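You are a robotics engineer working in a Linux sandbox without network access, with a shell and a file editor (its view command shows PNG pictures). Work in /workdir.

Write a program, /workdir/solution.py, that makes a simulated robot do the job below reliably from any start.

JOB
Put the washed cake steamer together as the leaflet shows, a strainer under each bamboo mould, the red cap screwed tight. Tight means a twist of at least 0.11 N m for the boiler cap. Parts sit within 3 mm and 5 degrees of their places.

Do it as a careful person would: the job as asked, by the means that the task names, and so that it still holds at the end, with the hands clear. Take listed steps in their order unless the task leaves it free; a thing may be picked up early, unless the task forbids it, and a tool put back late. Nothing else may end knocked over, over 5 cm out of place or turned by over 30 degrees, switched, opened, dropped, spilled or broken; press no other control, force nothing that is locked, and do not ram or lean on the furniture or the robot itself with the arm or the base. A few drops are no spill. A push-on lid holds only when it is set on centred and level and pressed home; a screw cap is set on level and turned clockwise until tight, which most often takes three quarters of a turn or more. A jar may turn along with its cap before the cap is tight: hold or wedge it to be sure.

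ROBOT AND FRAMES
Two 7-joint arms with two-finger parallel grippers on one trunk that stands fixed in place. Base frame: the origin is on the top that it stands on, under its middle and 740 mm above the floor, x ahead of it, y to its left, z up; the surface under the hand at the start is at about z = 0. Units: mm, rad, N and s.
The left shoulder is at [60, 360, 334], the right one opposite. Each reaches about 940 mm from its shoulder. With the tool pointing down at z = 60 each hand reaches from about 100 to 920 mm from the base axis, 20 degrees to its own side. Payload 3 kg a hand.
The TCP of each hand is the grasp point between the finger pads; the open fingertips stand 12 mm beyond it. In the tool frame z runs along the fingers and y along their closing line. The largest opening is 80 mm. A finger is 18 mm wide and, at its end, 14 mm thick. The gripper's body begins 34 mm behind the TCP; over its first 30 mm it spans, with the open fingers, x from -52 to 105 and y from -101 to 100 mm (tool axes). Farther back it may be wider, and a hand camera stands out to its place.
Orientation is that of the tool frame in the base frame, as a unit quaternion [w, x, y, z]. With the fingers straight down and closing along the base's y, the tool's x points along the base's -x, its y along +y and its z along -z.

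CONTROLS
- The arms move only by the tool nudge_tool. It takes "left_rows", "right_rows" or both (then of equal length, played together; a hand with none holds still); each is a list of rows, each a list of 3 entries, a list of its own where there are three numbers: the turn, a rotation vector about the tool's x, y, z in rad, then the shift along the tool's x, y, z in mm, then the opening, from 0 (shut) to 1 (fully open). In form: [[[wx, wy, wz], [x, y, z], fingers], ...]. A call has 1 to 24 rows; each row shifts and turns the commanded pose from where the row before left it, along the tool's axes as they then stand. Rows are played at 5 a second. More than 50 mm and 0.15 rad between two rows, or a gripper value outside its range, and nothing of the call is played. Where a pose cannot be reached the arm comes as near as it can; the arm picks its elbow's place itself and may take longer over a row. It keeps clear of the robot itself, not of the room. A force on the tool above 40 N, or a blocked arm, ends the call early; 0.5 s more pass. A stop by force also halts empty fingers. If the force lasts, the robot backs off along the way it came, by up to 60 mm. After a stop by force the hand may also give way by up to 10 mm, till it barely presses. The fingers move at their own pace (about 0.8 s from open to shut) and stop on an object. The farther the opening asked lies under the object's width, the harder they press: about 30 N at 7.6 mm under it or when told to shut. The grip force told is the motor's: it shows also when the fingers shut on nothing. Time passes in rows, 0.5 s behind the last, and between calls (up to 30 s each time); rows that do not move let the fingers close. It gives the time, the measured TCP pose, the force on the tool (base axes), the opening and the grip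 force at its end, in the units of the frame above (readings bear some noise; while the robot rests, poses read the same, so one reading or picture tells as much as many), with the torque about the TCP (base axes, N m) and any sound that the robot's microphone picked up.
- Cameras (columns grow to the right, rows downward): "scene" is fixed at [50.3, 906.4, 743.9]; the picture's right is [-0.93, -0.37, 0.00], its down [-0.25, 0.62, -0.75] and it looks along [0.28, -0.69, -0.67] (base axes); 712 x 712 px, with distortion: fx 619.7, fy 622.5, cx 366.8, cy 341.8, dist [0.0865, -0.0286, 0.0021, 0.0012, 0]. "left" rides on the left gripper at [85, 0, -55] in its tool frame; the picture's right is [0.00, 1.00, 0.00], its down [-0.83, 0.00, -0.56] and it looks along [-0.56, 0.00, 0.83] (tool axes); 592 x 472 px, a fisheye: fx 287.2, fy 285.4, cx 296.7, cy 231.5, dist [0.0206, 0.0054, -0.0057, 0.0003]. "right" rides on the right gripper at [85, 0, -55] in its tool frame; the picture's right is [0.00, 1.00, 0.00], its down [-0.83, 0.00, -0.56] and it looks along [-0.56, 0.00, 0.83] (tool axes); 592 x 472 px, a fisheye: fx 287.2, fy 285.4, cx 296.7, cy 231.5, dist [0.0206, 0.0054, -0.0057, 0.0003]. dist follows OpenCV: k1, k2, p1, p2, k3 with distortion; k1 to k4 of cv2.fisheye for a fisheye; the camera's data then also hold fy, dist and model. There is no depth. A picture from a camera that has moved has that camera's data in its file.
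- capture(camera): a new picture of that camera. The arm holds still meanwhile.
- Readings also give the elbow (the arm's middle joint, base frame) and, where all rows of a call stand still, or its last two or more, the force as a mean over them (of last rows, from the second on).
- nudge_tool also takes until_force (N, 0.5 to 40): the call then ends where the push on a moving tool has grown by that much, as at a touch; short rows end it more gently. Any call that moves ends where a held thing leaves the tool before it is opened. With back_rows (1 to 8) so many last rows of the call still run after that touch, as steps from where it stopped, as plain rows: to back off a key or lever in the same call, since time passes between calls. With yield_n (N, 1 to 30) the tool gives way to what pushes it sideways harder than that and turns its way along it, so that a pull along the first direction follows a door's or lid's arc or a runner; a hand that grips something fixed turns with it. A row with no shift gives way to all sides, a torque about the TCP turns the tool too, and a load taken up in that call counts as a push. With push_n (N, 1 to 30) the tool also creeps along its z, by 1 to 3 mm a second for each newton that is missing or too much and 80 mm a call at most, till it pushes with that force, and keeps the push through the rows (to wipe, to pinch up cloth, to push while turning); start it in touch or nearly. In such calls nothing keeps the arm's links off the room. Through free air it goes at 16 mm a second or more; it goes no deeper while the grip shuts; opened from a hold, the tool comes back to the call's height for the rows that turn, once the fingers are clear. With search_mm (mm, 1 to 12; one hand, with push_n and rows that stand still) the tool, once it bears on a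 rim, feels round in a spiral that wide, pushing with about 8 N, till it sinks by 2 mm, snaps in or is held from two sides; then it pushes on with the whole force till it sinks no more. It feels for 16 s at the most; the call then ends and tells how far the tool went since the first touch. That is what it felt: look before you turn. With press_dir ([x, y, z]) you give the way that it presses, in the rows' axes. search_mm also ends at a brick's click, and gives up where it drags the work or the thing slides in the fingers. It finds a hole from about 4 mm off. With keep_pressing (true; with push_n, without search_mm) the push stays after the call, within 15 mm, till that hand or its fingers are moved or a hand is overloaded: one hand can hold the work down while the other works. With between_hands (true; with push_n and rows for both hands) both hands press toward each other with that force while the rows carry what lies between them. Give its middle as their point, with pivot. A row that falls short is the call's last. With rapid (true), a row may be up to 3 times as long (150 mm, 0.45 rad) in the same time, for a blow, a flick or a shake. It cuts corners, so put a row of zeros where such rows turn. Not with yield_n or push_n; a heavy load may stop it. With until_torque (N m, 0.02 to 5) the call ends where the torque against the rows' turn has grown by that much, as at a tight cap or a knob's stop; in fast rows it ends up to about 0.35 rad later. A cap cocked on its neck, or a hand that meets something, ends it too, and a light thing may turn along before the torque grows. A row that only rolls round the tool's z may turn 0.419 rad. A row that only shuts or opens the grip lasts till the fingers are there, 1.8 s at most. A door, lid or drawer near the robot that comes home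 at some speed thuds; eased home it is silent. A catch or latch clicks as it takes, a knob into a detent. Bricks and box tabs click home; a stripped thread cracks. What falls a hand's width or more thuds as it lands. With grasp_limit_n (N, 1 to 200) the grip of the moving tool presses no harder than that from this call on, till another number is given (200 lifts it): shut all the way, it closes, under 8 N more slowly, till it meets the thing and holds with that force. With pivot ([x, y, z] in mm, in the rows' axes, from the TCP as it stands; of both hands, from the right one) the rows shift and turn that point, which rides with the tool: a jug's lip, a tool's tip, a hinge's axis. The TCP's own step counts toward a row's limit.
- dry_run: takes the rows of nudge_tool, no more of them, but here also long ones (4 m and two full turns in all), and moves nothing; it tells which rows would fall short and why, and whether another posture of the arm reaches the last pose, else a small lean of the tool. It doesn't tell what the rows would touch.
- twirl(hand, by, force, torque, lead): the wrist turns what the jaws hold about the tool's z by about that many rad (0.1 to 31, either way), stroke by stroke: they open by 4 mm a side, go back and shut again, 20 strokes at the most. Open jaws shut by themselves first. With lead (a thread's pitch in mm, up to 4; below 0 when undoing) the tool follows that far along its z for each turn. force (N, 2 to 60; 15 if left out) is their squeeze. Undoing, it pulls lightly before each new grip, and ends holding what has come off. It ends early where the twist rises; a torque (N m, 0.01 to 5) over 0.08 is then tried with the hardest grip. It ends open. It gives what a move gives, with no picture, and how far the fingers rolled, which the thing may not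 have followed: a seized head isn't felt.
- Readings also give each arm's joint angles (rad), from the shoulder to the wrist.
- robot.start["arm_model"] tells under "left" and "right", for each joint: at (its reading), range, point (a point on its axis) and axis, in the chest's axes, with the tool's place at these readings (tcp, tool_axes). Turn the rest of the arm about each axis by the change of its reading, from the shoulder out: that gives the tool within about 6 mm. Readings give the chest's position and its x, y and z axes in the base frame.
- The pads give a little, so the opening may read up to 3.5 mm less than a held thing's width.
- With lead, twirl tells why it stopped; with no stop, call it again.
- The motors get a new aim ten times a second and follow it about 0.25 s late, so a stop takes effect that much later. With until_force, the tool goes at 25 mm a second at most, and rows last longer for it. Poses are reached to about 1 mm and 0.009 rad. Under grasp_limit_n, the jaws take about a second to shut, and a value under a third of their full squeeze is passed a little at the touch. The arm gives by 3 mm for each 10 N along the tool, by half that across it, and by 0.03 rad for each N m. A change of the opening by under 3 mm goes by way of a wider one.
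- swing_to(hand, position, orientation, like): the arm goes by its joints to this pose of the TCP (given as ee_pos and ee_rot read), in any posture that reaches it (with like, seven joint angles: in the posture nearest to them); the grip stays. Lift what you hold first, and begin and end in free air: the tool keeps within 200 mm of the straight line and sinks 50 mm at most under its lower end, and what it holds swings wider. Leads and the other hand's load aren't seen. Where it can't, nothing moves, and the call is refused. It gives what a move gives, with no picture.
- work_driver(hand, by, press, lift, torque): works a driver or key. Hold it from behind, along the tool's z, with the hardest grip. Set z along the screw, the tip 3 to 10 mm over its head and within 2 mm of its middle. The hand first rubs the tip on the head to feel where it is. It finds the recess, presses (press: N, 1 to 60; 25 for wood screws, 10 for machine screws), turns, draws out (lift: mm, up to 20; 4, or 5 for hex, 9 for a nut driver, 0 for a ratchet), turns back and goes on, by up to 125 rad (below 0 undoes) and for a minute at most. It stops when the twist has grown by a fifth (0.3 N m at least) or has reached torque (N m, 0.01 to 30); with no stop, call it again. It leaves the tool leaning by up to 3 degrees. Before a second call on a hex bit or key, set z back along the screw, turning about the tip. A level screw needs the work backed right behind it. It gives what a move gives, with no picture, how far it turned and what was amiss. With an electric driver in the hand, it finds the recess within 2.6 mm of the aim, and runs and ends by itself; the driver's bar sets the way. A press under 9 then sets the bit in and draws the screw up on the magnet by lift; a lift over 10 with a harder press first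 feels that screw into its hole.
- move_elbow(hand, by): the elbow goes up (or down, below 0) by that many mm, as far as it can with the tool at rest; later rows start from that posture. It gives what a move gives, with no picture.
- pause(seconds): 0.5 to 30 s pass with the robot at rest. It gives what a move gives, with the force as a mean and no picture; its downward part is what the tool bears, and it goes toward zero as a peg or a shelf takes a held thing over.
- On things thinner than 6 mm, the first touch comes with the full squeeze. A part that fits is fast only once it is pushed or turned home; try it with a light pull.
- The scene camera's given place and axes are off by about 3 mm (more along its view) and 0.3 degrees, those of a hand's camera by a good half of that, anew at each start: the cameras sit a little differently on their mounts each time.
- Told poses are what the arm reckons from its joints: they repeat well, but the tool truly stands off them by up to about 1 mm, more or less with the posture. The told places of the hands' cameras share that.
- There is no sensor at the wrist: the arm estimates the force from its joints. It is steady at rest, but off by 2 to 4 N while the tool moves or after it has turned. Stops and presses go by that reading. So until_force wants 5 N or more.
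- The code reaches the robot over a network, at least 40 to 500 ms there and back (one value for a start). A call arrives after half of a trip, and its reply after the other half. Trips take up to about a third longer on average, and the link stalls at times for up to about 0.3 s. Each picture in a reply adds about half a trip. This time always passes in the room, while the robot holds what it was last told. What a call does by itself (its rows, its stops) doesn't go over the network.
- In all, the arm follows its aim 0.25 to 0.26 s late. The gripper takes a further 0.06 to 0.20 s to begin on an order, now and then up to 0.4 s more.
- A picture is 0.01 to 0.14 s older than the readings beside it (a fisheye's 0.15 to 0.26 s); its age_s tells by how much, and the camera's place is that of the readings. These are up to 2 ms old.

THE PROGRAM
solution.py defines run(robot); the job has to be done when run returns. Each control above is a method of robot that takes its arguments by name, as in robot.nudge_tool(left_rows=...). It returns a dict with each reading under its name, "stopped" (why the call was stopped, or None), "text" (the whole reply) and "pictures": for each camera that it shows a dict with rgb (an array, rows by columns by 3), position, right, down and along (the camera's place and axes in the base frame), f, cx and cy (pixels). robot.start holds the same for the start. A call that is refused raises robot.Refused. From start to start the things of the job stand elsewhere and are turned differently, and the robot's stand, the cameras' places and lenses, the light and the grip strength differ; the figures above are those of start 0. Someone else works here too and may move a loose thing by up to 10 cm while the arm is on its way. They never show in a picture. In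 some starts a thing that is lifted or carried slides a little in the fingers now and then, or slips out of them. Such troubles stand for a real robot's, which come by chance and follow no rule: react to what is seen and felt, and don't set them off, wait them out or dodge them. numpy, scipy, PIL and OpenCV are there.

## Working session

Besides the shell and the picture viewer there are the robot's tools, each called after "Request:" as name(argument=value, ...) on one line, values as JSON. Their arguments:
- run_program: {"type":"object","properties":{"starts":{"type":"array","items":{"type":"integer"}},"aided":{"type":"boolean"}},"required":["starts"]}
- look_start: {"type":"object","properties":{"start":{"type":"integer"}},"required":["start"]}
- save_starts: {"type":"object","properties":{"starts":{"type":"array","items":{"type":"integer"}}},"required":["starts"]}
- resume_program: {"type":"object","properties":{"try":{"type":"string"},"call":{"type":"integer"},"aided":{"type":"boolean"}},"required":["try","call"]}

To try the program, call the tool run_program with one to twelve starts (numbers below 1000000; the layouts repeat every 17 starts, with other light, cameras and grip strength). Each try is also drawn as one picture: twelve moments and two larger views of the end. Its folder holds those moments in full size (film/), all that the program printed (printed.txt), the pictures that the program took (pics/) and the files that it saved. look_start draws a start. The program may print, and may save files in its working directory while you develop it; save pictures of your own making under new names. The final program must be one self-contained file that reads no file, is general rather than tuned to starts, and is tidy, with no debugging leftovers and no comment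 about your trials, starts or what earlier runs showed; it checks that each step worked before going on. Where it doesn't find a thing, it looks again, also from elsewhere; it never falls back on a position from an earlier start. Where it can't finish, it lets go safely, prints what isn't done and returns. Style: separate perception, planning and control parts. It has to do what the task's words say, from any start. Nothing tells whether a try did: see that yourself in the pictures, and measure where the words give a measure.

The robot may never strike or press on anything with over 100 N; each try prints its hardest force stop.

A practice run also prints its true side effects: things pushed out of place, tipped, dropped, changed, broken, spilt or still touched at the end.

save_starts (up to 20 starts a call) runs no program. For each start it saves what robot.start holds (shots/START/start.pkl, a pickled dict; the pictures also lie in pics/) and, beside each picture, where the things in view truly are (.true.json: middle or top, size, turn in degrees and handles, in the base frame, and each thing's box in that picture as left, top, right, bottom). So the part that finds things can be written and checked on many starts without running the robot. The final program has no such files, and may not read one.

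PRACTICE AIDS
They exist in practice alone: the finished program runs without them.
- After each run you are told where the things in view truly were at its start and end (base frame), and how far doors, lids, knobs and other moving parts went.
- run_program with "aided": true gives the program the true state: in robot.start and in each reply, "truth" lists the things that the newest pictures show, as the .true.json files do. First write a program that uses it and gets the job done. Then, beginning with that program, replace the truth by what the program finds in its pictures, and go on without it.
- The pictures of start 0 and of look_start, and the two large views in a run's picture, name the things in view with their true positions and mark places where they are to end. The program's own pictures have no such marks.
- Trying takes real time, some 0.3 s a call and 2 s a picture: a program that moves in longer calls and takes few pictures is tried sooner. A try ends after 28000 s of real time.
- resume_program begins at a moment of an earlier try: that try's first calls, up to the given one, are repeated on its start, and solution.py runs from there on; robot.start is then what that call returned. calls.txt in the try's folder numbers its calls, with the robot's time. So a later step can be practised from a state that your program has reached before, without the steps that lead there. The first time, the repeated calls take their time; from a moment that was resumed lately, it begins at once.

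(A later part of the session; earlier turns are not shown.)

View /workdir/my/hands.png

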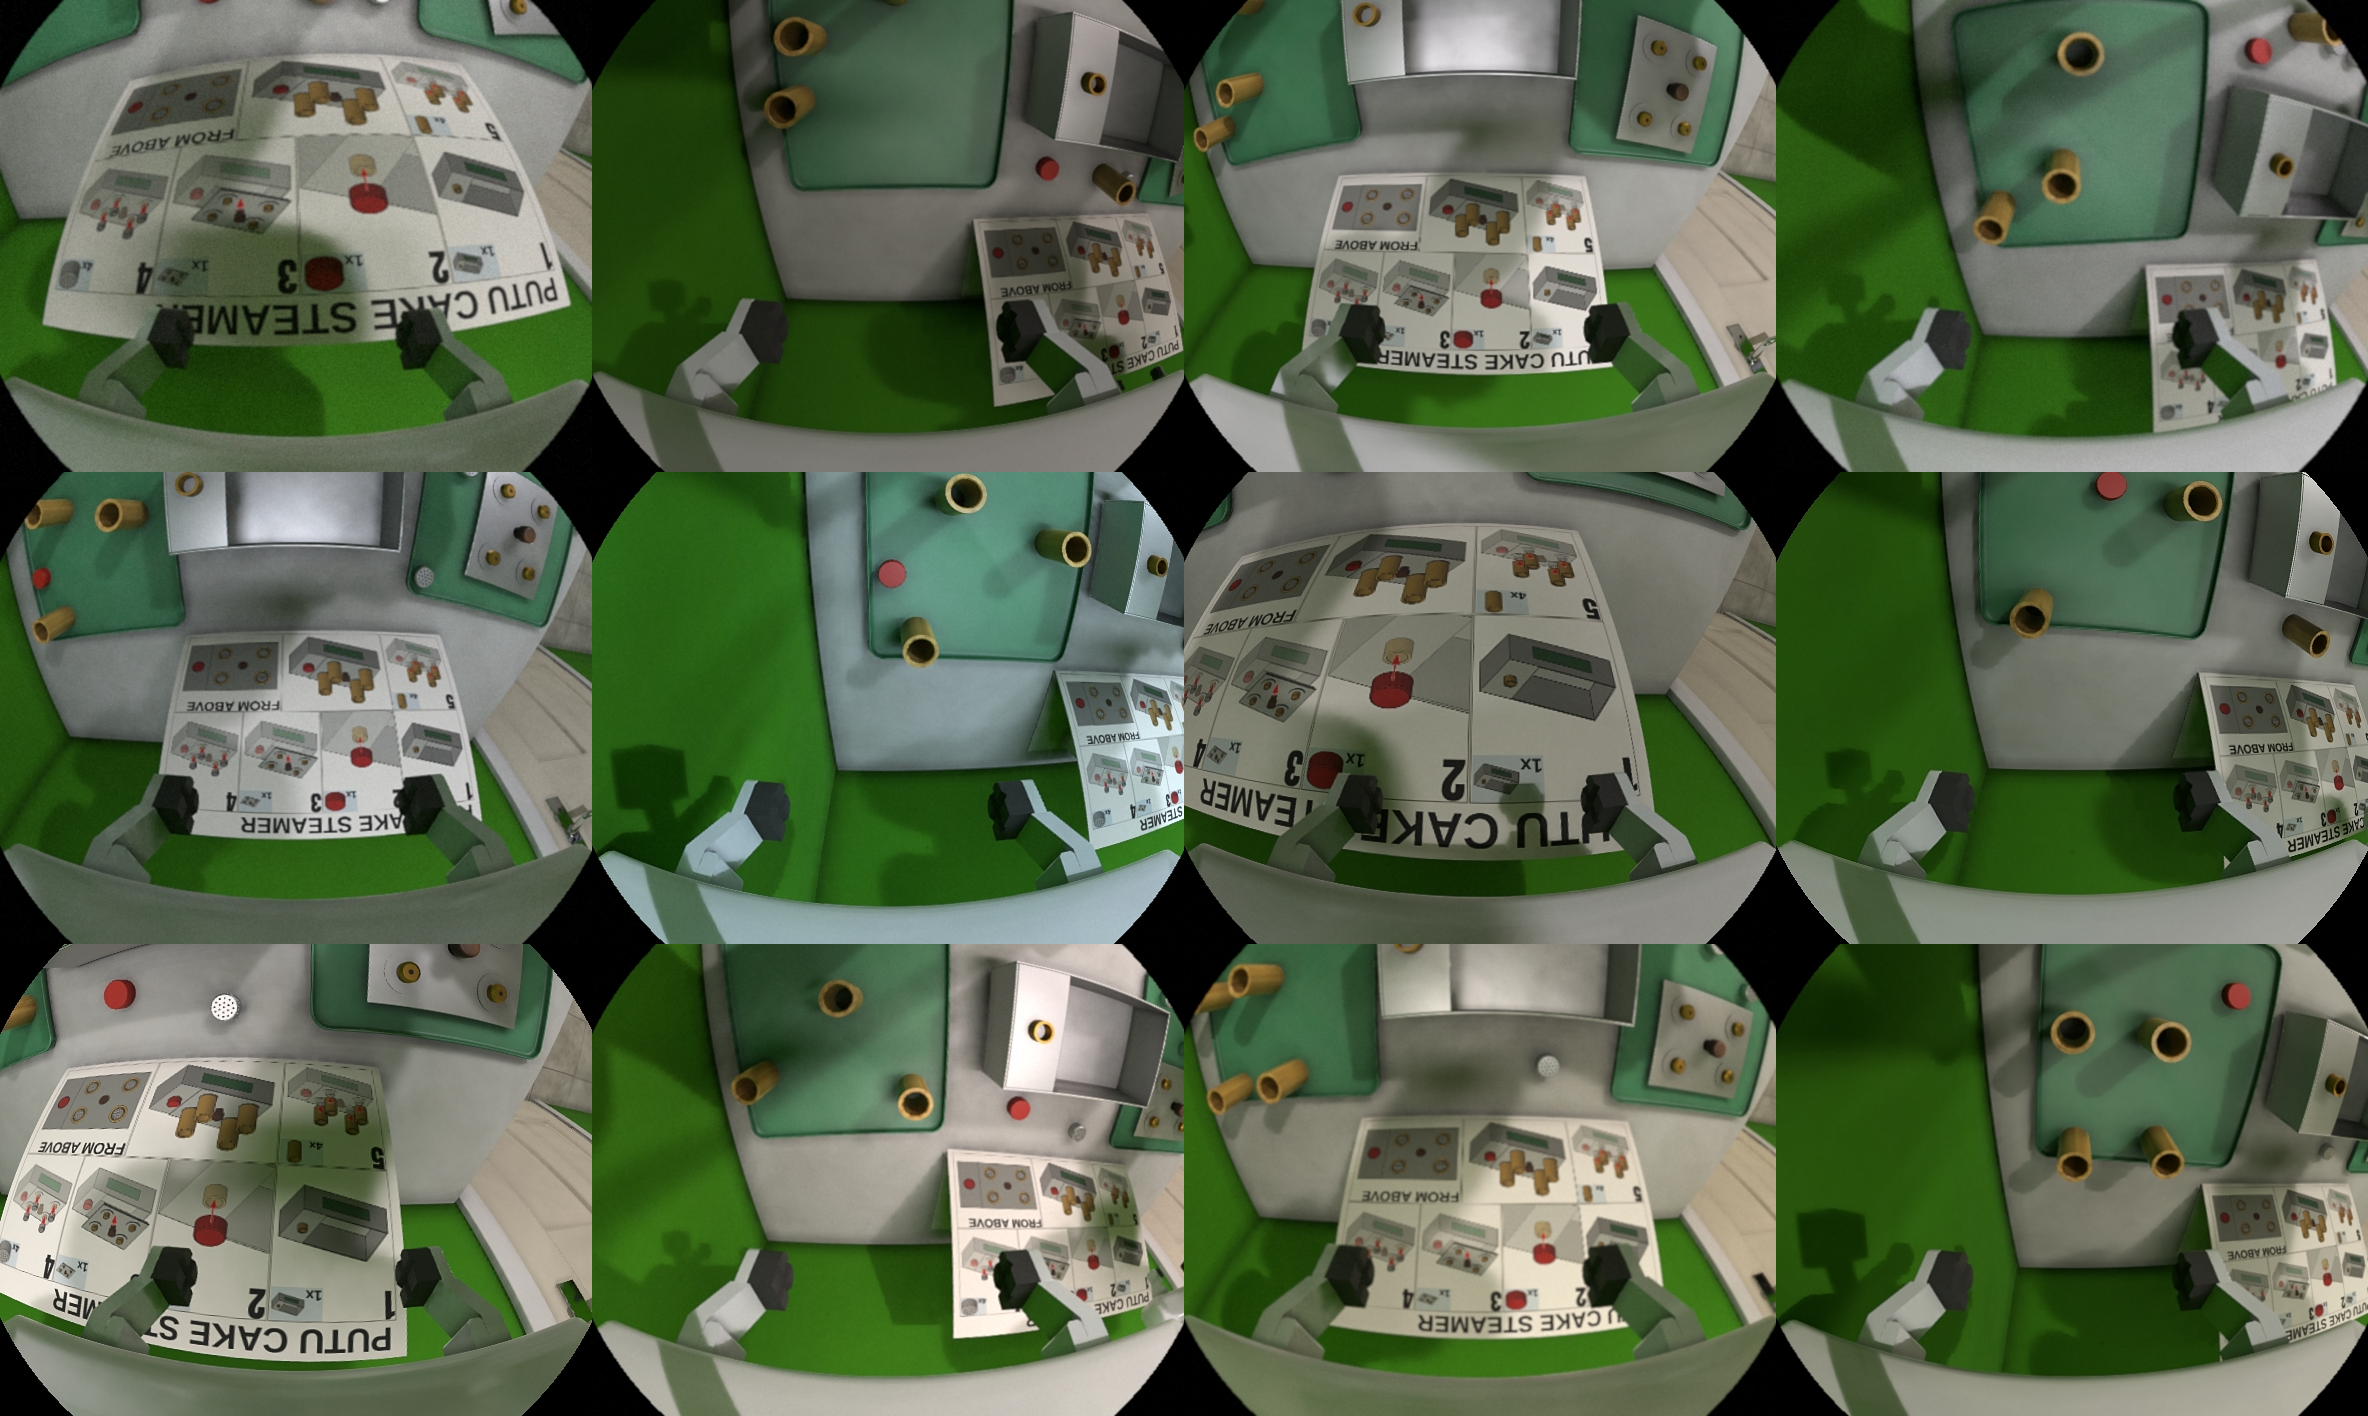

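View /workdir/my/z.png

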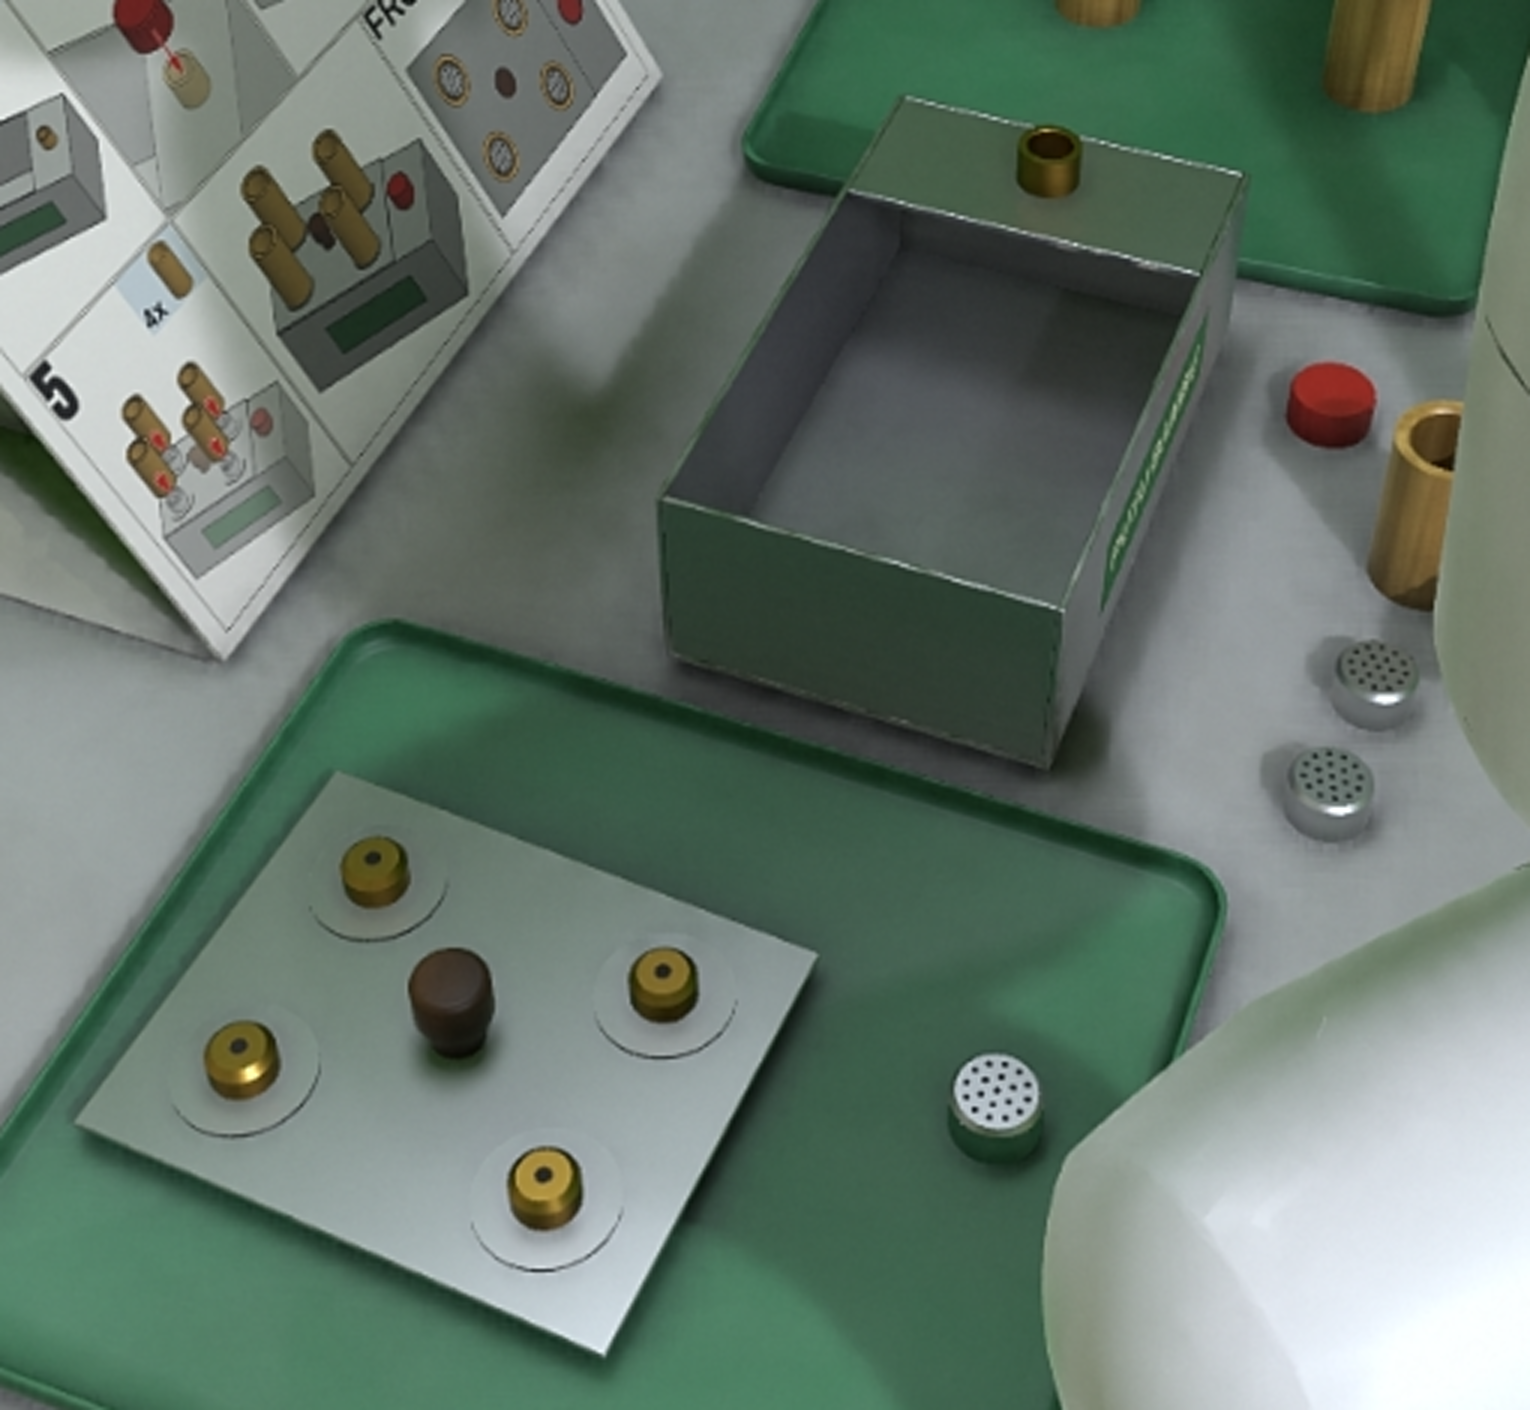

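```bash
cd /workdir; cat > solution.py <<'EOF'
import numpy as np, time, pickle
from scipy.spatial.transform import Rotation as Rot

def quat(q): return Rot.from_quat([q[1],q[2],q[3],q[0]]).as_matrix()
def down(yaw, pitch=0.0):
    return Rot.from_euler('z',yaw).as_matrix() @ np.diag([-1.,1,-1]) @ Rot.from_euler('y',pitch).as_matrix()
class R:
    def __init__(s,robot): s.r=robot; s.st=robot.start; s.log=[]
    def pose(s,h): return np.array(s.st[h+'_ee_pos']), quat(s.st[h+'_ee_rot'])
    def rows(s,h,p,Rm,g,step=40,ang=0.12):
        p0,R0=s.pose(h); p=np.array(p,float)
        rv=Rot.from_matrix(R0.T@Rm).as_rotvec()
        n=int(max(1,np.ceil(np.linalg.norm(p-p0)/step),np.ceil(np.linalg.norm(rv)/ang)))
        out=[]
        for i in range(n):
            Ri=R0@Rot.from_rotvec(rv*i/n).as_matrix()
            out.append([(rv/n).tolist(),(Ri.T@(p-p0)/n).tolist(),g])
        return out
    def go(s,h,p,Rm,g=1.0,**kw):
        rows=s.rows(h,p,Rm,g)
        for k in range(0,len(rows),24):
            t=time.time()
            s.st=s.r.nudge_tool(**{h+'_rows':rows[k:k+24]},**kw)
            print('go',h,p,len(rows),'real',round(time.time()-t,2),'pics',list(s.st['pictures']),s.st['time'],s.st[h+'_ee_pos'],s.st[h+'_ee_rot'],s.st[h+'_joint angles'],s.st['stopped'])
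    def cap(s,c):
        t=time.time(); r=s.r.capture(camera=c); print('capture',round(time.time()-t,2),list(r.keys())); return r

def run(robot):
    print(dir(robot))
    r=R(robot)
    r.go('left',(480,25,360),down(0))
    print(r.st['text']); print({k:v for k,v in r.st.items() if k not in('text','pictures')})
    r.go('left',(380,25,330),down(0,0.5))
    x=r.cap('left'); print(x['text'])
    d=robot.dry_run(left_rows=[[[0,0,3.0],[0,0,0],1.0]]); print(d)
    d=robot.dry_run(left_rows=[[[0,0,-3.0],[0,0,0],1.0]]); print(d)
    r.go('left',(420,348,250),down(0,0.0))
    r.go('left',(460,348,120),down(0,0.0))
    r.go('left',(376,348,80),down(0,0.0))
    r.go('left',(376,348,150),down(0,0.0))
    r.go('left',(300,206,150),down(1.57,0.0))
    r.go('left',(300,206,60),down(1.57,0.0))
    r.go('left',(300,206,250),down(1.57,0.0))
    r.go('left',(350,300,300),down(0,0.0))
    r.go('right',(327,-268,250),down(0,0.0))
    r.go('right',(335,-75,250),down(0,0.0))
    r.go('right',(335,-75,150),down(0,0.0))
    r.go('right',(400,-75,150),down(0,0.0))
    print(robot.pause(seconds=0.5)['text'])
    r.cap('scene')
EOF
```

```text
(no output)
```

Request:
run_program(starts=[4], aided=true)

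```text
start 4: the program ran to its end; ended at 32 s after 19 calls; force stops 0; side effects: none; picture: runs/003_start4/film.png
truly, at the start (base frame, mm): nozzle plate middle [376.0, 348.0, 26.0], turned -171.0 degrees; steam strainer middle [300.0, 206.0, 14.0], turned -138.0 degrees; bamboo mould middle [282.0, -437.0, 42.0], turned -7.0 degrees; steam strainer middle [216.0, 349.0, 14.0], turned -34.0 degrees; bamboo mould middle [395.0, -383.0, 42.0], turned -115.0 degrees; steam strainer middle [175.0, 413.0, 14.0], turned -78.0 degrees; bamboo mould middle [379.0, -177.0, 42.0], turned 155.0 degrees; steam strainer middle [189.0, -57.0, 10.0], turned 23.0 degrees; bamboo mould middle [199.0, -234.0, 42.0], turned 174.0 degrees; boiler cap middle [327.0, -268.0, 13.0], turned 167.0 degrees; steamer leaflet middle [638.0, 30.0, 133.0], turned -89.0 degrees; steamer boiler middle [335.0, 25.0, 57.0], turned -90.0 degrees; mould tray middle [326.0, -307.0, 7.0], turned -93.0 degrees
truly, at the end (base frame, mm): nozzle plate middle [376.0, 348.0, 26.0], turned -171.0 degrees; steam strainer middle [300.0, 206.0, 14.0], turned -138.0 degrees; bamboo mould middle [282.0, -437.0, 42.0], turned -7.0 degrees; steam strainer middle [216.0, 349.0, 14.0], turned -34.0 degrees; bamboo mould middle [395.0, -383.0, 42.0], turned -115.0 degrees; steam strainer middle [175.0, 413.0, 14.0], turned -78.0 degrees; bamboo mould middle [379.0, -177.0, 42.0], turned 155.0 degrees; steam strainer middle [189.0, -57.0, 10.0], turned 23.0 degrees; bamboo mould middle [199.0, -234.0, 42.0], turned 174.0 degrees; boiler cap middle [327.0, -268.0, 13.0], turned 167.0 degrees; steamer boiler middle [335.0, 25.0, 57.0], turned -90.0 degrees; steamer leaflet middle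 [638.0, 30.0, 133.0], turned -89.0 degrees; mould tray middle [326.0, -307.0, 7.0], turned -93.0 degrees; nozzle tray middle [336.0, 350.0, 7.0], turned -86.0 degrees
l 2.69 pics [] 8.8 [460.1, 348.8, 120.0] [-0.002, -0.002, 1.0, 0.002] [0.281, 0.016, -0.25, 2.726, -0.002, 0.403, 0.035] None
go left (376, 348, 80) 3 real 1.2 pics [] 10.3 [375.1, 347.8, 80.0] [0.001, -0.002, 1.0, 0.003] [0.274, -0.009, -0.243, 2.976, -0.04, 0.173, 0.075] None
go left (376, 348, 150) 2 real 1.33 pics [] 11.5 [376.6, 348.5, 150.6] [0.001, 0.003, 1.0, -0.002] [0.215, -0.33, -0.223, 2.983, -0.148, 0.483, 0.131] None
go left (300, 206, 150) 14 real 4.56 pics [] 17.2 [300.7, 206.3, 149.5] [0.002, -0.706, 0.708, 0.0] [-0.452, -1.141, 1.37, 2.964, 1.293, 1.18, 1.307] None
go left (300, 206, 60) 3 real 2.33 pics [] 18.6 [298.8, 205.2, 60.3] [0.001, 0.71, -0.705, 0.001] [-0.675, -1.042, 1.791, 2.906, 1.651, 1.009, 1.173] None
go left (300, 206, 250) 5 real 2.12 pics [] 20.4 [300.9, 207.2, 249.8] [0.0, -0.706, 0.708, 0.0] [-0.407, -1.272, 1.0, 2.89, 0.951, 1.414, 1.375] None
go left (350, 300, 300) 14 real 4.23 pics [] 24.1 [350.1, 298.9, 299.7] [-0.002, 0.001, 1.0, -0.002] [-0.391, -0.929, 0.572, 2.829, 0.487, 1.204, -0.215] None
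go right (327, -268, 250) 4 real 2.57 pics [] 25.7 [326.1, -268.6, 249.3] [0.0, -0.001, 1.0, -0.002] [0.192, -0.794, 0.164, 2.985, 0.14, 0.951, 0.225] None
go right (335, -75, 250) 5 real 1.96 pics [] 27.7 [336.3, -74.9, 251.5] [0.0, 0.0, 1.0, 0.002] [0.326, -0.386, 0.485, 2.658, 0.241, 0.84, 0.618] None
go right (335, -75, 150) 3 real 1.36 pics [] 29.2 [334.3, -74.6, 150.8] [0.0, 0.0, 1.0, 0.002] [0.269, -0.11, 0.56, 2.74, 0.129, 0.496, 0.71] None
go right (400, -75, 150) 2 real 2.08 pics [] 30.6 [401.0, -75.8, 149.2] [-0.001, 0.0, 1.0, -0.002] [0.187, 0.037, 0.504, 2.585, -0.04, 0.529, 0.724] None
time: 31.9
left_ee_pos: [350.2, 298.8, 300.1]
left_ee_rot: [-0.003, -0.001, 1.0, -0.001]
left_wrist_force: [3.6, 2.2, -0.6]
left_mean force: [3.83, 2.12, -0.45]
left_ft_torque: [-0.4, 0.42, 0.11]
left_width: 80.0
left_gripper_force: 0.1
left_joint angles: [-0.393, -0.93, 0.574, 2.829, 0.487, 1.206, -0.211]
left_elbow: [-119.1, 238.0, 579.1]
right_ee_pos: [400.9, -75.8, 149.2]
right_ee_rot: [0.0, 0.0, 1.0, -0.002]
right_wrist_force: [-1.2, 0.2, 0.2]
right_mean force: [-1.4, 0.06, 0.22]
right_ft_torque: [-0.14, -0.02, 0.1]
right_width: 80.0
right_gripper_force: 0.1
right_joint angles: [0.187, 0.037, 0.504, 2.585, -0.04, 0.527, 0.726]
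right_elbow: [134.9, -305.0, 646.8]
chest position: [-0.1, 0.0, 334.0]
chest axes: [[1.0, 0.0, 0.0], [0.0, 1.0, 0.0], [0.0, 0.0, 1.0]]
capture 1.85 ['stopped', 'text', 'taken', 'truth', 'pictures']
```

```bash
cd /workdir/runs/003_start4; ls . pics film; head -c 6000 printed.txt; cat calls.txt | cut -c1-200
```

```text
.:
calls.txt
film
film.png
pics
printed.txt
solution.py

film:
00_0s.png
01_7s.png
02_7s.png
03_17s.png
04_17s.png
05_24s.png
06_24s.png
07_29s.png
08_29s.png
09_32s.png
10_32s.png
11_32s.png

pics:
000_left.json
000_left.png
000_right.json
000_right.png
000_scene.json
000_scene.png
003_left.json
003_left.png
023_scene.json
023_scene.png
['Refused', '__class__', '__delattr__', '__dict__', '__dir__', '__doc__', '__eq__', '__firstlineno__', '__format__', '__ge__', '__getattr__', '__getattribute__', '__getstate__', '__gt__', '__hash__', '__init__', '__init_subclass__', '__le__', '__lt__', '__module__', '__ne__', '__new__', '__reduce__', '__reduce_ex__', '__repr__', '__setattr__', '__sizeof__', '__static_attributes__', '__str__', '__subclasshook__', '__weakref__', '_answer', '_n', 'start']
go left (480, 25, 360) 4 real 1.72 pics [] 1.5 [480.0, 25.3, 359.4] [0.001, -0.001, 1.0, 0.0] [0.56, -0.052, 0.11, 2.059, 0.005, 1.133, 0.67] None
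time: 1.5
left_ee_pos: [480.0, 25.3, 359.4]
left_ee_rot: [0.001, -0.001, 1.0, 0.0]
left_wrist_force: [2.4, -0.8, -0.1]
left_ft_torque: [-0.12, 0.26, -0.01]
left_width: 80.0
left_gripper_force: 0.2
left_joint angles: [0.56, -0.052, 0.11, 2.059, 0.005, 1.133, 0.67]
left_elbow: [110.8, 318.1, 653.8]
right_ee_pos: [331.8, -353.8, 363.6]
right_ee_rot: [0.001, -0.002, 1.0, 0.0]
right_wrist_force: [-0.5, -0.8, -0.6]
right_ft_torque: [0.04, -0.04, 0.1]
right_width: 80.0
right_gripper_force: 0.0
right_joint angles: [0.047, -0.949, -0.021, 2.768, -0.017, 1.321, 0.037]
right_elbow: [-148.0, -372.1, 585.1]
left joints allow a turn about the tool's z of: [4.189, -1.396]
chest position: [-0.1, 0.0, 334.0]
chest axes: [[1.0, 0.0, 0.0], [0.0, 1.0, 0.0], [0.0, 0.0, 1.0]]
{'stopped': None, 'time': 1.5, 'left_ee_pos': [480.0, 25.3, 359.4], 'left_ee_rot': [0.001, -0.001, 1.0, 0.0], 'left_wrist_force': [2.4, -0.8, -0.1], 'left_ft_torque': [-0.12, 0.26, -0.01], 'left_width': 80.0, 'left_gripper_force': 0.2, 'left_joint angles': [0.56, -0.052, 0.11, 2.059, 0.005, 1.133, 0.67], 'left_elbow': [110.8, 318.1, 653.8], 'right_ee_pos': [331.8, -353.8, 363.6], 'right_ee_rot': [0.001, -0.002, 1.0, 0.0], 'right_wrist_force': [-0.5, -0.8, -0.6], 'right_ft_torque': [0.04, -0.04, 0.1], 'right_width': 80.0, 'right_gripper_force': 0.0, 'right_joint angles': [0.047, -0.949, -0.021, 2.768, -0.017, 1.321, 0.037], 'right_elbow': [-148.0, -372.1, 585.1], "left joints allow a turn about the tool's z of": [4.189, -1.396], 'chest position': [-0.1, 0.0, 334.0], 'chest axes': [[1.0, 0.0, 0.0], [0.0, 1.0, 0.0], [0.0, 0.0, 1.0]], 'truth': [{'name': 'nozzle plate', 'centre': [376.0, 348.0, 26.0], 'size': [200.0, 162.0, 44.0], 'yaw': -171.0, 'tilt': 0, 'foot_top_z': [4.0, 48.0]}, {'name': 'steam strainer', 'centre': [300.0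, 206.0, 14.0], 'size': [32.0, 32.0, 19.0], 'yaw': -138.0, 'tilt': 0, 'foot_top_z': [4.0, 23.0]}, {'name': 'bamboo mould', 'centre': [282.0, -437.0, 42.0], 'size': [45.0, 45.0, 75.0], 'yaw': -7.0, 'tilt': 0, 'foot_top_z': [4.0, 79.0]}, {'name': 'steam strainer', 'centre': [216.0, 349.0, 14.0], 'size': [32.0, 32.0, 19.0], 'yaw': -34.0, 'tilt': 0, 'foot_top_z': [4.0, 23.0]}, {'name': 'bamboo mould', 'centre': [395.0, -383.0, 42.0], 'size': [45.0, 45.0, 75.0], 'yaw': -115.0, 'tilt': 0, 'foot_top_z': [4.0, 79.0]}, {'name': 'steam strainer', 'centre': [175.0, 413.0, 14.0], 'size': [32.0, 32.0, 19.0], 'yaw': -78.0, 'tilt': 0, 'foot_top_z': [4.0, 23.0]}, {'name': 'bamboo mould', 'centre': [379.0, -177.0, 42.0], 'size': [45.0, 45.0, 75.0], 'yaw': 155.0, 'tilt': 0, 'foot_top_z': [4.0, 79.0]}, {'name': 'steam strainer', 'centre': [189.0, -57.0, 10.0], 'size': [32.0, 32.0, 19.0], 'yaw': 23.0, 'tilt': 0, 'foot_top_z': [0.0, 19.0]}, {'name': 'bamboo mould', 'centre': [199.0, -234.0, 42.0], 'size': [45.0, 45.0, 75.0], 'yaw': 174.0, 'tilt': 0, 'foot_top_z': [4.0, 79.0]}, {'name': 'boiler cap', 'centre': [327.0, -268.0, 13.0], 'size': [37.0, 37.0, 18.0], 'yaw': 167.0, 'tilt': 0, 'foot_top_z': [4.0, 22.0]}, {'name': 'steamer leaflet', 'centre': [638.0, 30.0, 133.0], 'size': [420.0, 193.0, 265.0], 'yaw': -89.0, 'tilt': 0, 'foot_top_z': [0.0, 265.0]}, {'name': 'steamer boiler', 'centre': [335.0, 25.0, 57.0], 'size': [270.0, 160.0, 113.0], 'yaw': -90.0, 'tilt': 0, 'foot_top_z': [0.0, 113.0]}, {'name': 'mould tray', 'centre': [326.0, -307.0, 7.0], 'size': [320.0, 360.0, 14.0], 'yaw': -93.0, 'tilt': 0, 'foot_top_z': [0.0, 14.0]}]}
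go left (380, 25, 330) 5 real 1.81 pics [] 3.4 [380.2, 24.7, 330.8] [-0.247, 0.0, 0.969, 0.001] [0.565, -0.016, 0.113, 2.065, 0.305, 1.499, 0.592] None
capture 2.27 ['stopped', 'text', 'taken', 'truth', 'pictures']
taken
{'stopped': None, 'text': 'every row is in reach', 'every row is in reach': '', 'truth': [{'name': 'nozzle plate', 'centre': [376.0, 348.0, 26.0], 'size': [200.0, 162.0, 44.0], 'yaw': -171.0, 'tilt': 0, 'foot_top_z': [4.0, 48.0]}, {'name': 'steam strainer', 'centre': [300.0, 206.0, 14.0], 'size': [32.0, 32.0, 19.0], 'yaw': -138.0, 'tilt': 0, 'foot_top_z': [4.0, 23.0]}, {'name': 'bamboo mould', 'centre': [282.0, -437.0, 42.0], 'size': [45.0, 45.0, 75.0], 'yaw': -7.0, 'tilt': 0, 'foot_top_z': [4.0, 79.0]}, {'name': 'steam strainer', 'centre': [216.0, 349.0, 14.0], 'size': [32.0, 32.0, 19.0], 'yaw': -34.0, 'tilt': 0, 'foot_top_z': [4.0, 23.0]}, {'name': 'bamboo mould', 'centre': [395.0, -383.0, 42.0], 'size': [45.0, 45.0, 75.0], 'yaw': -115.0, 'tilt': 0, 'foot_top_z': [4.0, 79.0]}, {'name': 'steam strainer', 'centre': [175.0, 413.0, 14.0], 'size': [32.0, 32.0, 19.0], 'yaw': -78.0, 'tilt': 0, 'foot_top_z': [4.0, 23.0]}, {'name': 'bamboo mould', 'centre': [379.0, -177.0, 42.0], 'size': [45.0, 45.0, 75.0], 'yaw': 155.0, 'tilt': 0, 'foot_top_z': [4.0, 79.0]}, {'name': 'steam strainer', 'centre': [189.0, -57.0, 10.0], 'size': [32.0, 32.0, 19.0], 'yaw': 23.0, 'tilt': 0, 'foot_top_z': [0.0, 19.0]}, {'name': 'bamboo mould', 'centre': [199.0, -234.0, 42.0], 'size': [45.0, 45.0, 75.0], 'yaw': 174.0, 'tilt': 0, 'foot_top_z': [4.0, 79.0]}, {'name': 'boiler cap', 'centre': [327.0, -268.0, 13.0], 'size': [37.0, 37.0, 18.0], 'yaw': 167.0, 'tilt': 0, 'foot_top_z': [4.0, 22.0]}, {'name': 'steamer boiler', 'centre': [335.0, 25.0, 57.0], 'size': [270.0, 160.0, 113.0], 'yaw':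 -90.0, 'tilt': 0, 'foot_top_z': [0.0, 113.0]}, {'name': 'steamer leaflet', 'centre': [638.0, 30.0, 133.0], 'size': [420.0, 193.0, 265.0], 'yaw': -89.0, 'til1 1.5 s nudge_tool
2 3.4 s nudge_tool
3 3.7 s capture
4 4.1 s dry_run
5 4.5 s dry_run
6 7.2 s nudge_tool
7 8.8 s nudge_tool
8 10.3 s nudge_tool
9 11.5 s nudge_tool
10 17.2 s nudge_tool
11 18.6 s nudge_tool
12 20.4 s nudge_tool
13 24.1 s nudge_tool
14 25.7 s nudge_tool
15 27.7 s nudge_tool
16 29.2 s nudge_tool
17 30.6 s nudge_tool
18 31.9 s pause
19 32.2 s capture
```

View /workdir/runs/003_start4/film.png

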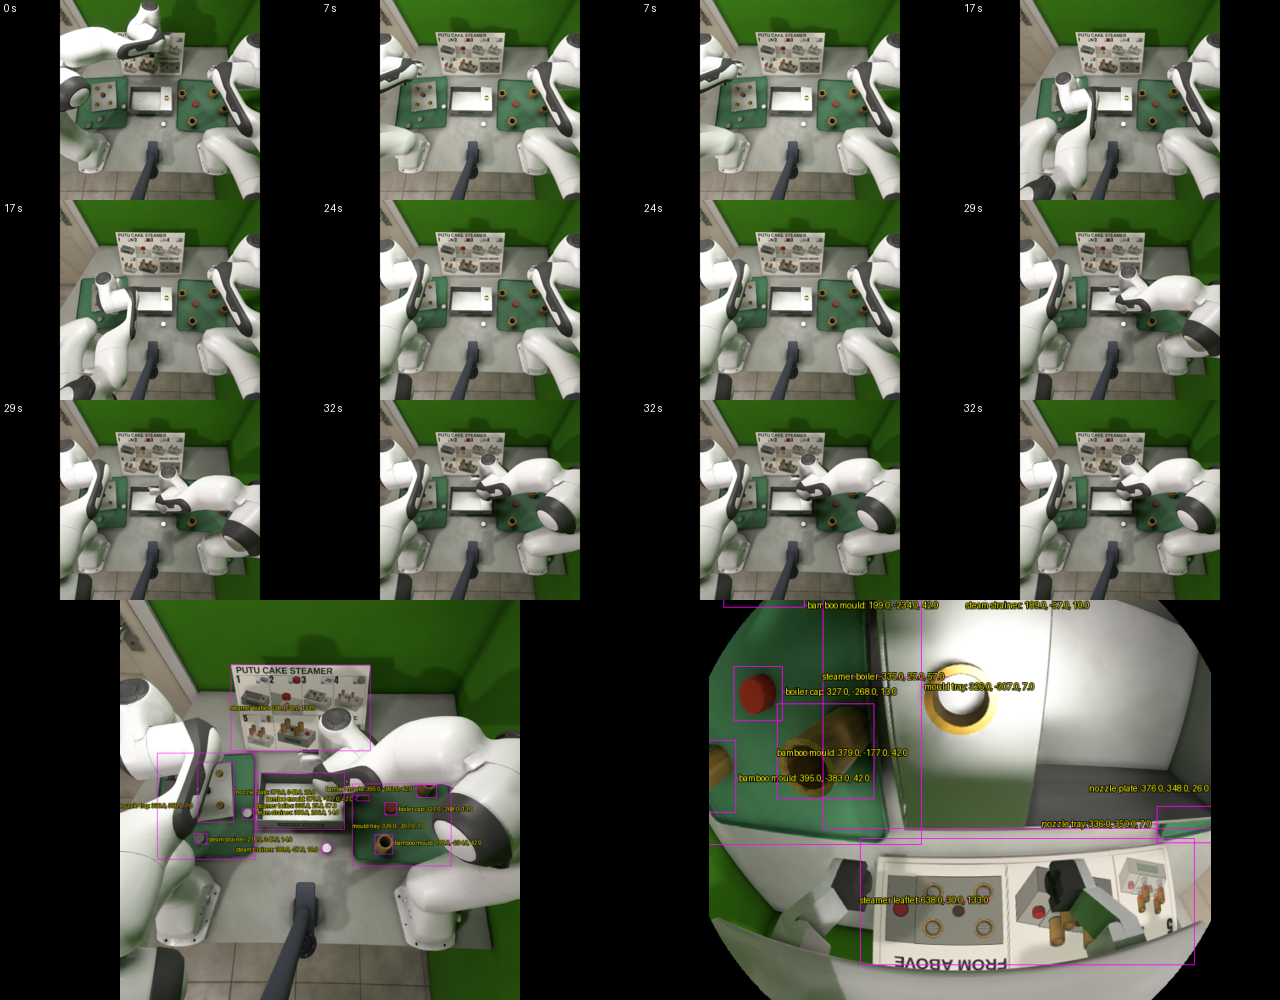

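```bash
cd /workdir; python3 - <<'EOF'
s=open('solution.py').read()
s=s[:s.index('def run(robot)')]
s=s.replace("r=s.r.capture(camera=c); print('capture',round(time.time()-t,2),list(r.keys())); return r","r=s.r.capture(camera=c); s.log.append((c,r['pictures'][c],{k:v for k,v in s.st.items() if k!='pictures'},r.get('truth'))); pickle.dump(s.log,open('log.pkl','wb')); return r")
s=s.replace("print('go',h,p,len(rows),'real',round(time.time()-t,2),'pics',list(s.st['pictures']),","print('go',h,p,")
open('explore_base.py','w').write(s)
s+='''
def run(robot):
    r=R(robot)
    def look(h,p,Rm,g=1.0):
        r.go(h,p,Rm,g); r.cap(h)
    r.go('left',(480,25,360),down(0))
    look('left',(400,25,330),down(0,0.5))
    look('left',(420,348,300),down(0,0.5))
    look('left',(440,348,150),down(0,0.5))
    look('left',(440,348,80),down(0,0.5))
    look('left',(376,348,80),down(0,0.0))
    look('left',(400,348,80),down(1.0,0.0))
    look('left',(400,348,80),down(-1.0,0.0))
    look('left',(420,348,80),down(0,-0.6))
    r.go('left',(376,348,160),down(0,0.0))
    r.go('left',(300,206,160),down(0,0.0))
    look('left',(300,206,120),down(0,0.0))
    r.go('left',(300,206,250),down(0,0.0))
    look('left',(400,250,300),down(-1.57,0.0))
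    look('right',(400,-268,300),down(0,0.5))
    look('right',(327,-268,120),down(0,0.0))
    r.go('right',(327,-268,200),down(0,0.0))
    look('right',(335,-75,160),down(0,0.0))
    look('right',(335,-75,130),down(0,0.0))
    look('right',(335,-75,130),down(1.0,0.0))
    look('right',(335,-75,130),down(1.0,0.0),0.5)
    look('right',(335,-75,130),down(1.0,0.0),0.0)
    r.go('right',(400,-75,250),down(0,0.0))
    look('left',(400,200,300),down(-1.57,-0.9))
    r.go('right',(400,-75,250),down(1.57,0.0))
    r.cap('left')
    r.cap('scene')
'''
open('solution.py','w').write(s)
EOF
```

```text
(no output)
```

Request:
run_program(starts=[4], aided=true)

```text
start 4: the program ran to its end; ended at 66 s after 45 calls; force stops 0; side effects: none; picture: runs/004_start4/film.png
truly, at the start (base frame, mm): nozzle plate middle [376.0, 348.0, 26.0], turned -171.0 degrees; steam strainer middle [300.0, 206.0, 14.0], turned -138.0 degrees; bamboo mould middle [282.0, -437.0, 42.0], turned -7.0 degrees; steam strainer middle [216.0, 349.0, 14.0], turned -34.0 degrees; bamboo mould middle [395.0, -383.0, 42.0], turned -115.0 degrees; steam strainer middle [175.0, 413.0, 14.0], turned -78.0 degrees; bamboo mould middle [379.0, -177.0, 42.0], turned 155.0 degrees; steam strainer middle [189.0, -57.0, 10.0], turned 23.0 degrees; bamboo mould middle [199.0, -234.0, 42.0], turned 174.0 degrees; boiler cap middle [327.0, -268.0, 13.0], turned 167.0 degrees; steamer leaflet middle [638.0, 30.0, 133.0], turned -89.0 degrees; steamer boiler middle [335.0, 25.0, 57.0], turned -90.0 degrees; mould tray middle [326.0, -307.0, 7.0], turned -93.0 degrees
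truly, at the end (base frame, mm): nozzle plate middle [376.0, 348.0, 26.0], turned -171.0 degrees; steam strainer middle [300.0, 206.0, 14.0], turned -138.0 degrees; bamboo mould middle [282.0, -437.0, 42.0], turned -7.0 degrees; steam strainer middle [216.0, 349.0, 14.0], turned -34.0 degrees; bamboo mould middle [395.0, -383.0, 42.0], turned -115.0 degrees; steam strainer middle [175.0, 413.0, 14.0], turned -78.0 degrees; bamboo mould middle [379.0, -177.0, 42.0], turned 155.0 degrees; steam strainer middle [189.0, -57.0, 10.0], turned 23.0 degrees; bamboo mould middle [199.0, -234.0, 42.0], turned 174.0 degrees; boiler cap middle [327.0, -268.0, 13.0], turned 167.0 degrees; steamer boiler middle [335.0, 25.0, 57.0], turned -90.0 degrees; steamer leaflet middle [638.0, 30.0, 133.0], turned -89.0 degrees; nozzle tray middle [336.0, 350.0, 7.0], turned -86.0 degrees; mould tray middle [326.0, -307.0, 7.0], turned -93.0 degrees
.899, 0.014, 0.204, 1.03] None
go left (400, 348, 80) 20.5 [399.6, 347.7, 82.0] [0.0, 0.48, 0.877, -0.001] [0.117, 0.028, -0.077, 2.902, 0.016, 0.211, -0.977] None
go left (420, 348, 80) 24.2 [419.7, 347.8, 79.6] [0.295, -0.002, 0.956, -0.002] [1.347, 0.304, -1.119, 2.73, 2.848, 0.318, -2.503] None
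go left (376, 348, 160) 27.8 [375.8, 348.7, 160.4] [0.002, 0.003, 1.0, 0.003] [2.114, 0.923, -1.833, 2.885, 1.138, 1.004, -0.737] None
go left (300, 206, 160) 29.6 [300.4, 204.6, 159.6] [-0.001, 0.0, 1.0, 0.0] [2.714, 1.119, -1.829, 2.962, 1.236, 1.173, -0.237] None
go left (300, 206, 120) 30.6 [300.5, 206.6, 120.5] [-0.002, -0.004, 1.0, -0.001] [2.634, 1.038, -1.656, 2.958, 1.382, 1.068, -0.291] None
go left (300, 206, 250) 32.8 [298.9, 206.4, 249.8] [0.002, 0.0, 1.0, 0.0] [2.693, 1.356, -2.11, 2.887, 1.002, 1.487, -0.23] None
go left (400, 250, 300) 36.4 [400.9, 248.9, 301.0] [-0.001, 0.709, 0.705, -0.001] [2.489, 0.88, -2.253, 2.649, 0.686, 1.234, -1.829] None
go right (400, -268, 300) 39.5 [400.1, -268.3, 299.9] [-0.248, 0.002, 0.969, 0.0] [0.127, -0.246, 0.075, 2.384, 0.113, 1.496, 0.164] None
go right (327, -268, 120) 43.5 [326.9, -267.7, 120.7] [-0.002, -0.002, 1.0, 0.002] [-0.459, -0.466, 1.079, 3.028, 0.911, 0.534, -0.271] None
go right (327, -268, 200) 45.2 [326.1, -268.0, 199.1] [0.004, -0.002, 1.0, -0.002] [-0.332, -0.857, 0.857, 3.009, 0.778, 0.941, -0.209] None
go right (335, -75, 160) 47.0 [336.7, -74.5, 161.1] [-0.002, 0.003, 1.0, -0.002] [-0.52, -0.555, 1.433, 2.665, 0.85, 0.768, 0.206] None
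go right (335, -75, 130) 48.5 [334.8, -75.2, 129.7] [-0.002, -0.001, 1.0, 0.004] [-0.658, -0.476, 1.604, 2.679, 0.892, 0.642, 0.171] None
go right (335, -75, 130) 51.5 [334.7, -75.5, 130.0] [0.002, -0.479, 0.878, -0.001] [-0.628, -0.283, 1.546, 2.714, 0.602, 0.508, -0.621] None
go right (335, -75, 130) 53.6 [335.0, -75.4, 130.0] [0.002, -0.477, 0.879, -0.001] [-0.632, -0.283, 1.55, 2.714, 0.602, 0.508, -0.618] None
go right (335, -75, 130) 55.5 [335.2, -74.4, 130.3] [-0.002, -0.481, 0.877, 0.002] [-0.642, -0.276, 1.555, 2.709, 0.595, 0.517, -0.623] None
go right (400, -75, 250) 58.8 [399.7, -74.6, 249.3] [0.002, -0.002, 1.0, -0.002] [-0.586, -0.618, 1.253, 2.477, 0.702, 1.009, 0.176] None
go left (400, 200, 300) 61.2 [400.1, 200.5, 300.2] [0.308, 0.639, 0.635, -0.306] [2.374, 0.703, -2.377, 2.742, 1.333, 1.534, -2.271] None
go right (400, -75, 250) 65.3 [400.1, -74.3, 249.6] [0.001, 0.708, -0.706, 0.0] [-0.337, -0.365, 1.03, 2.503, 0.408, 0.88, -1.182] None
```

```bash
cd /workdir; ls runs/004_start4; cat > sheet.py <<'EOF'
import cv2, numpy as np
def sheet(ims, path, cols=3, scale=1.0, labels=None):
    out=[]
    H=max(i.shape[0] for i in ims); W=max(i.shape[1] for i in ims)
    for k,im in enumerate(ims):
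        c=np.zeros((H,W,3),np.uint8); 
        if im.ndim==2: im=np.dstack([im]*3)
        c[:im.shape[0],:im.shape[1]]=im
        if scale!=1: c=cv2.resize(c,None,fx=scale,fy=scale,interpolation=cv2.INTER_CUBIC if scale>1 else cv2.INTER_AREA)
        cv2.putText(c,str(k if labels is None else labels[k]),(5,18),0,0.55,(255,255,0),2)
        out.append(c)
    while len(out)%cols: out.append(np.zeros_like(out[0]))
    cv2.imwrite(path,np.vstack([np.hstack(out[k:k+cols]) for k in range(0,len(out),cols)])[:,:,::-1])
EOF
python3 -c "
import pickle; from sheet import *
L=pickle.load(open('runs/004_start4/log.pkl','rb'))
sheet([l[1]['rgb'] for l in L[:9]],'my/a.png')
sheet([l[1]['rgb'] for l in L[9:19]],'my/b.png',cols=4)
"
```

```text
calls.txt
film
film.png
log.pkl
pics
printed.txt
solution.py
```

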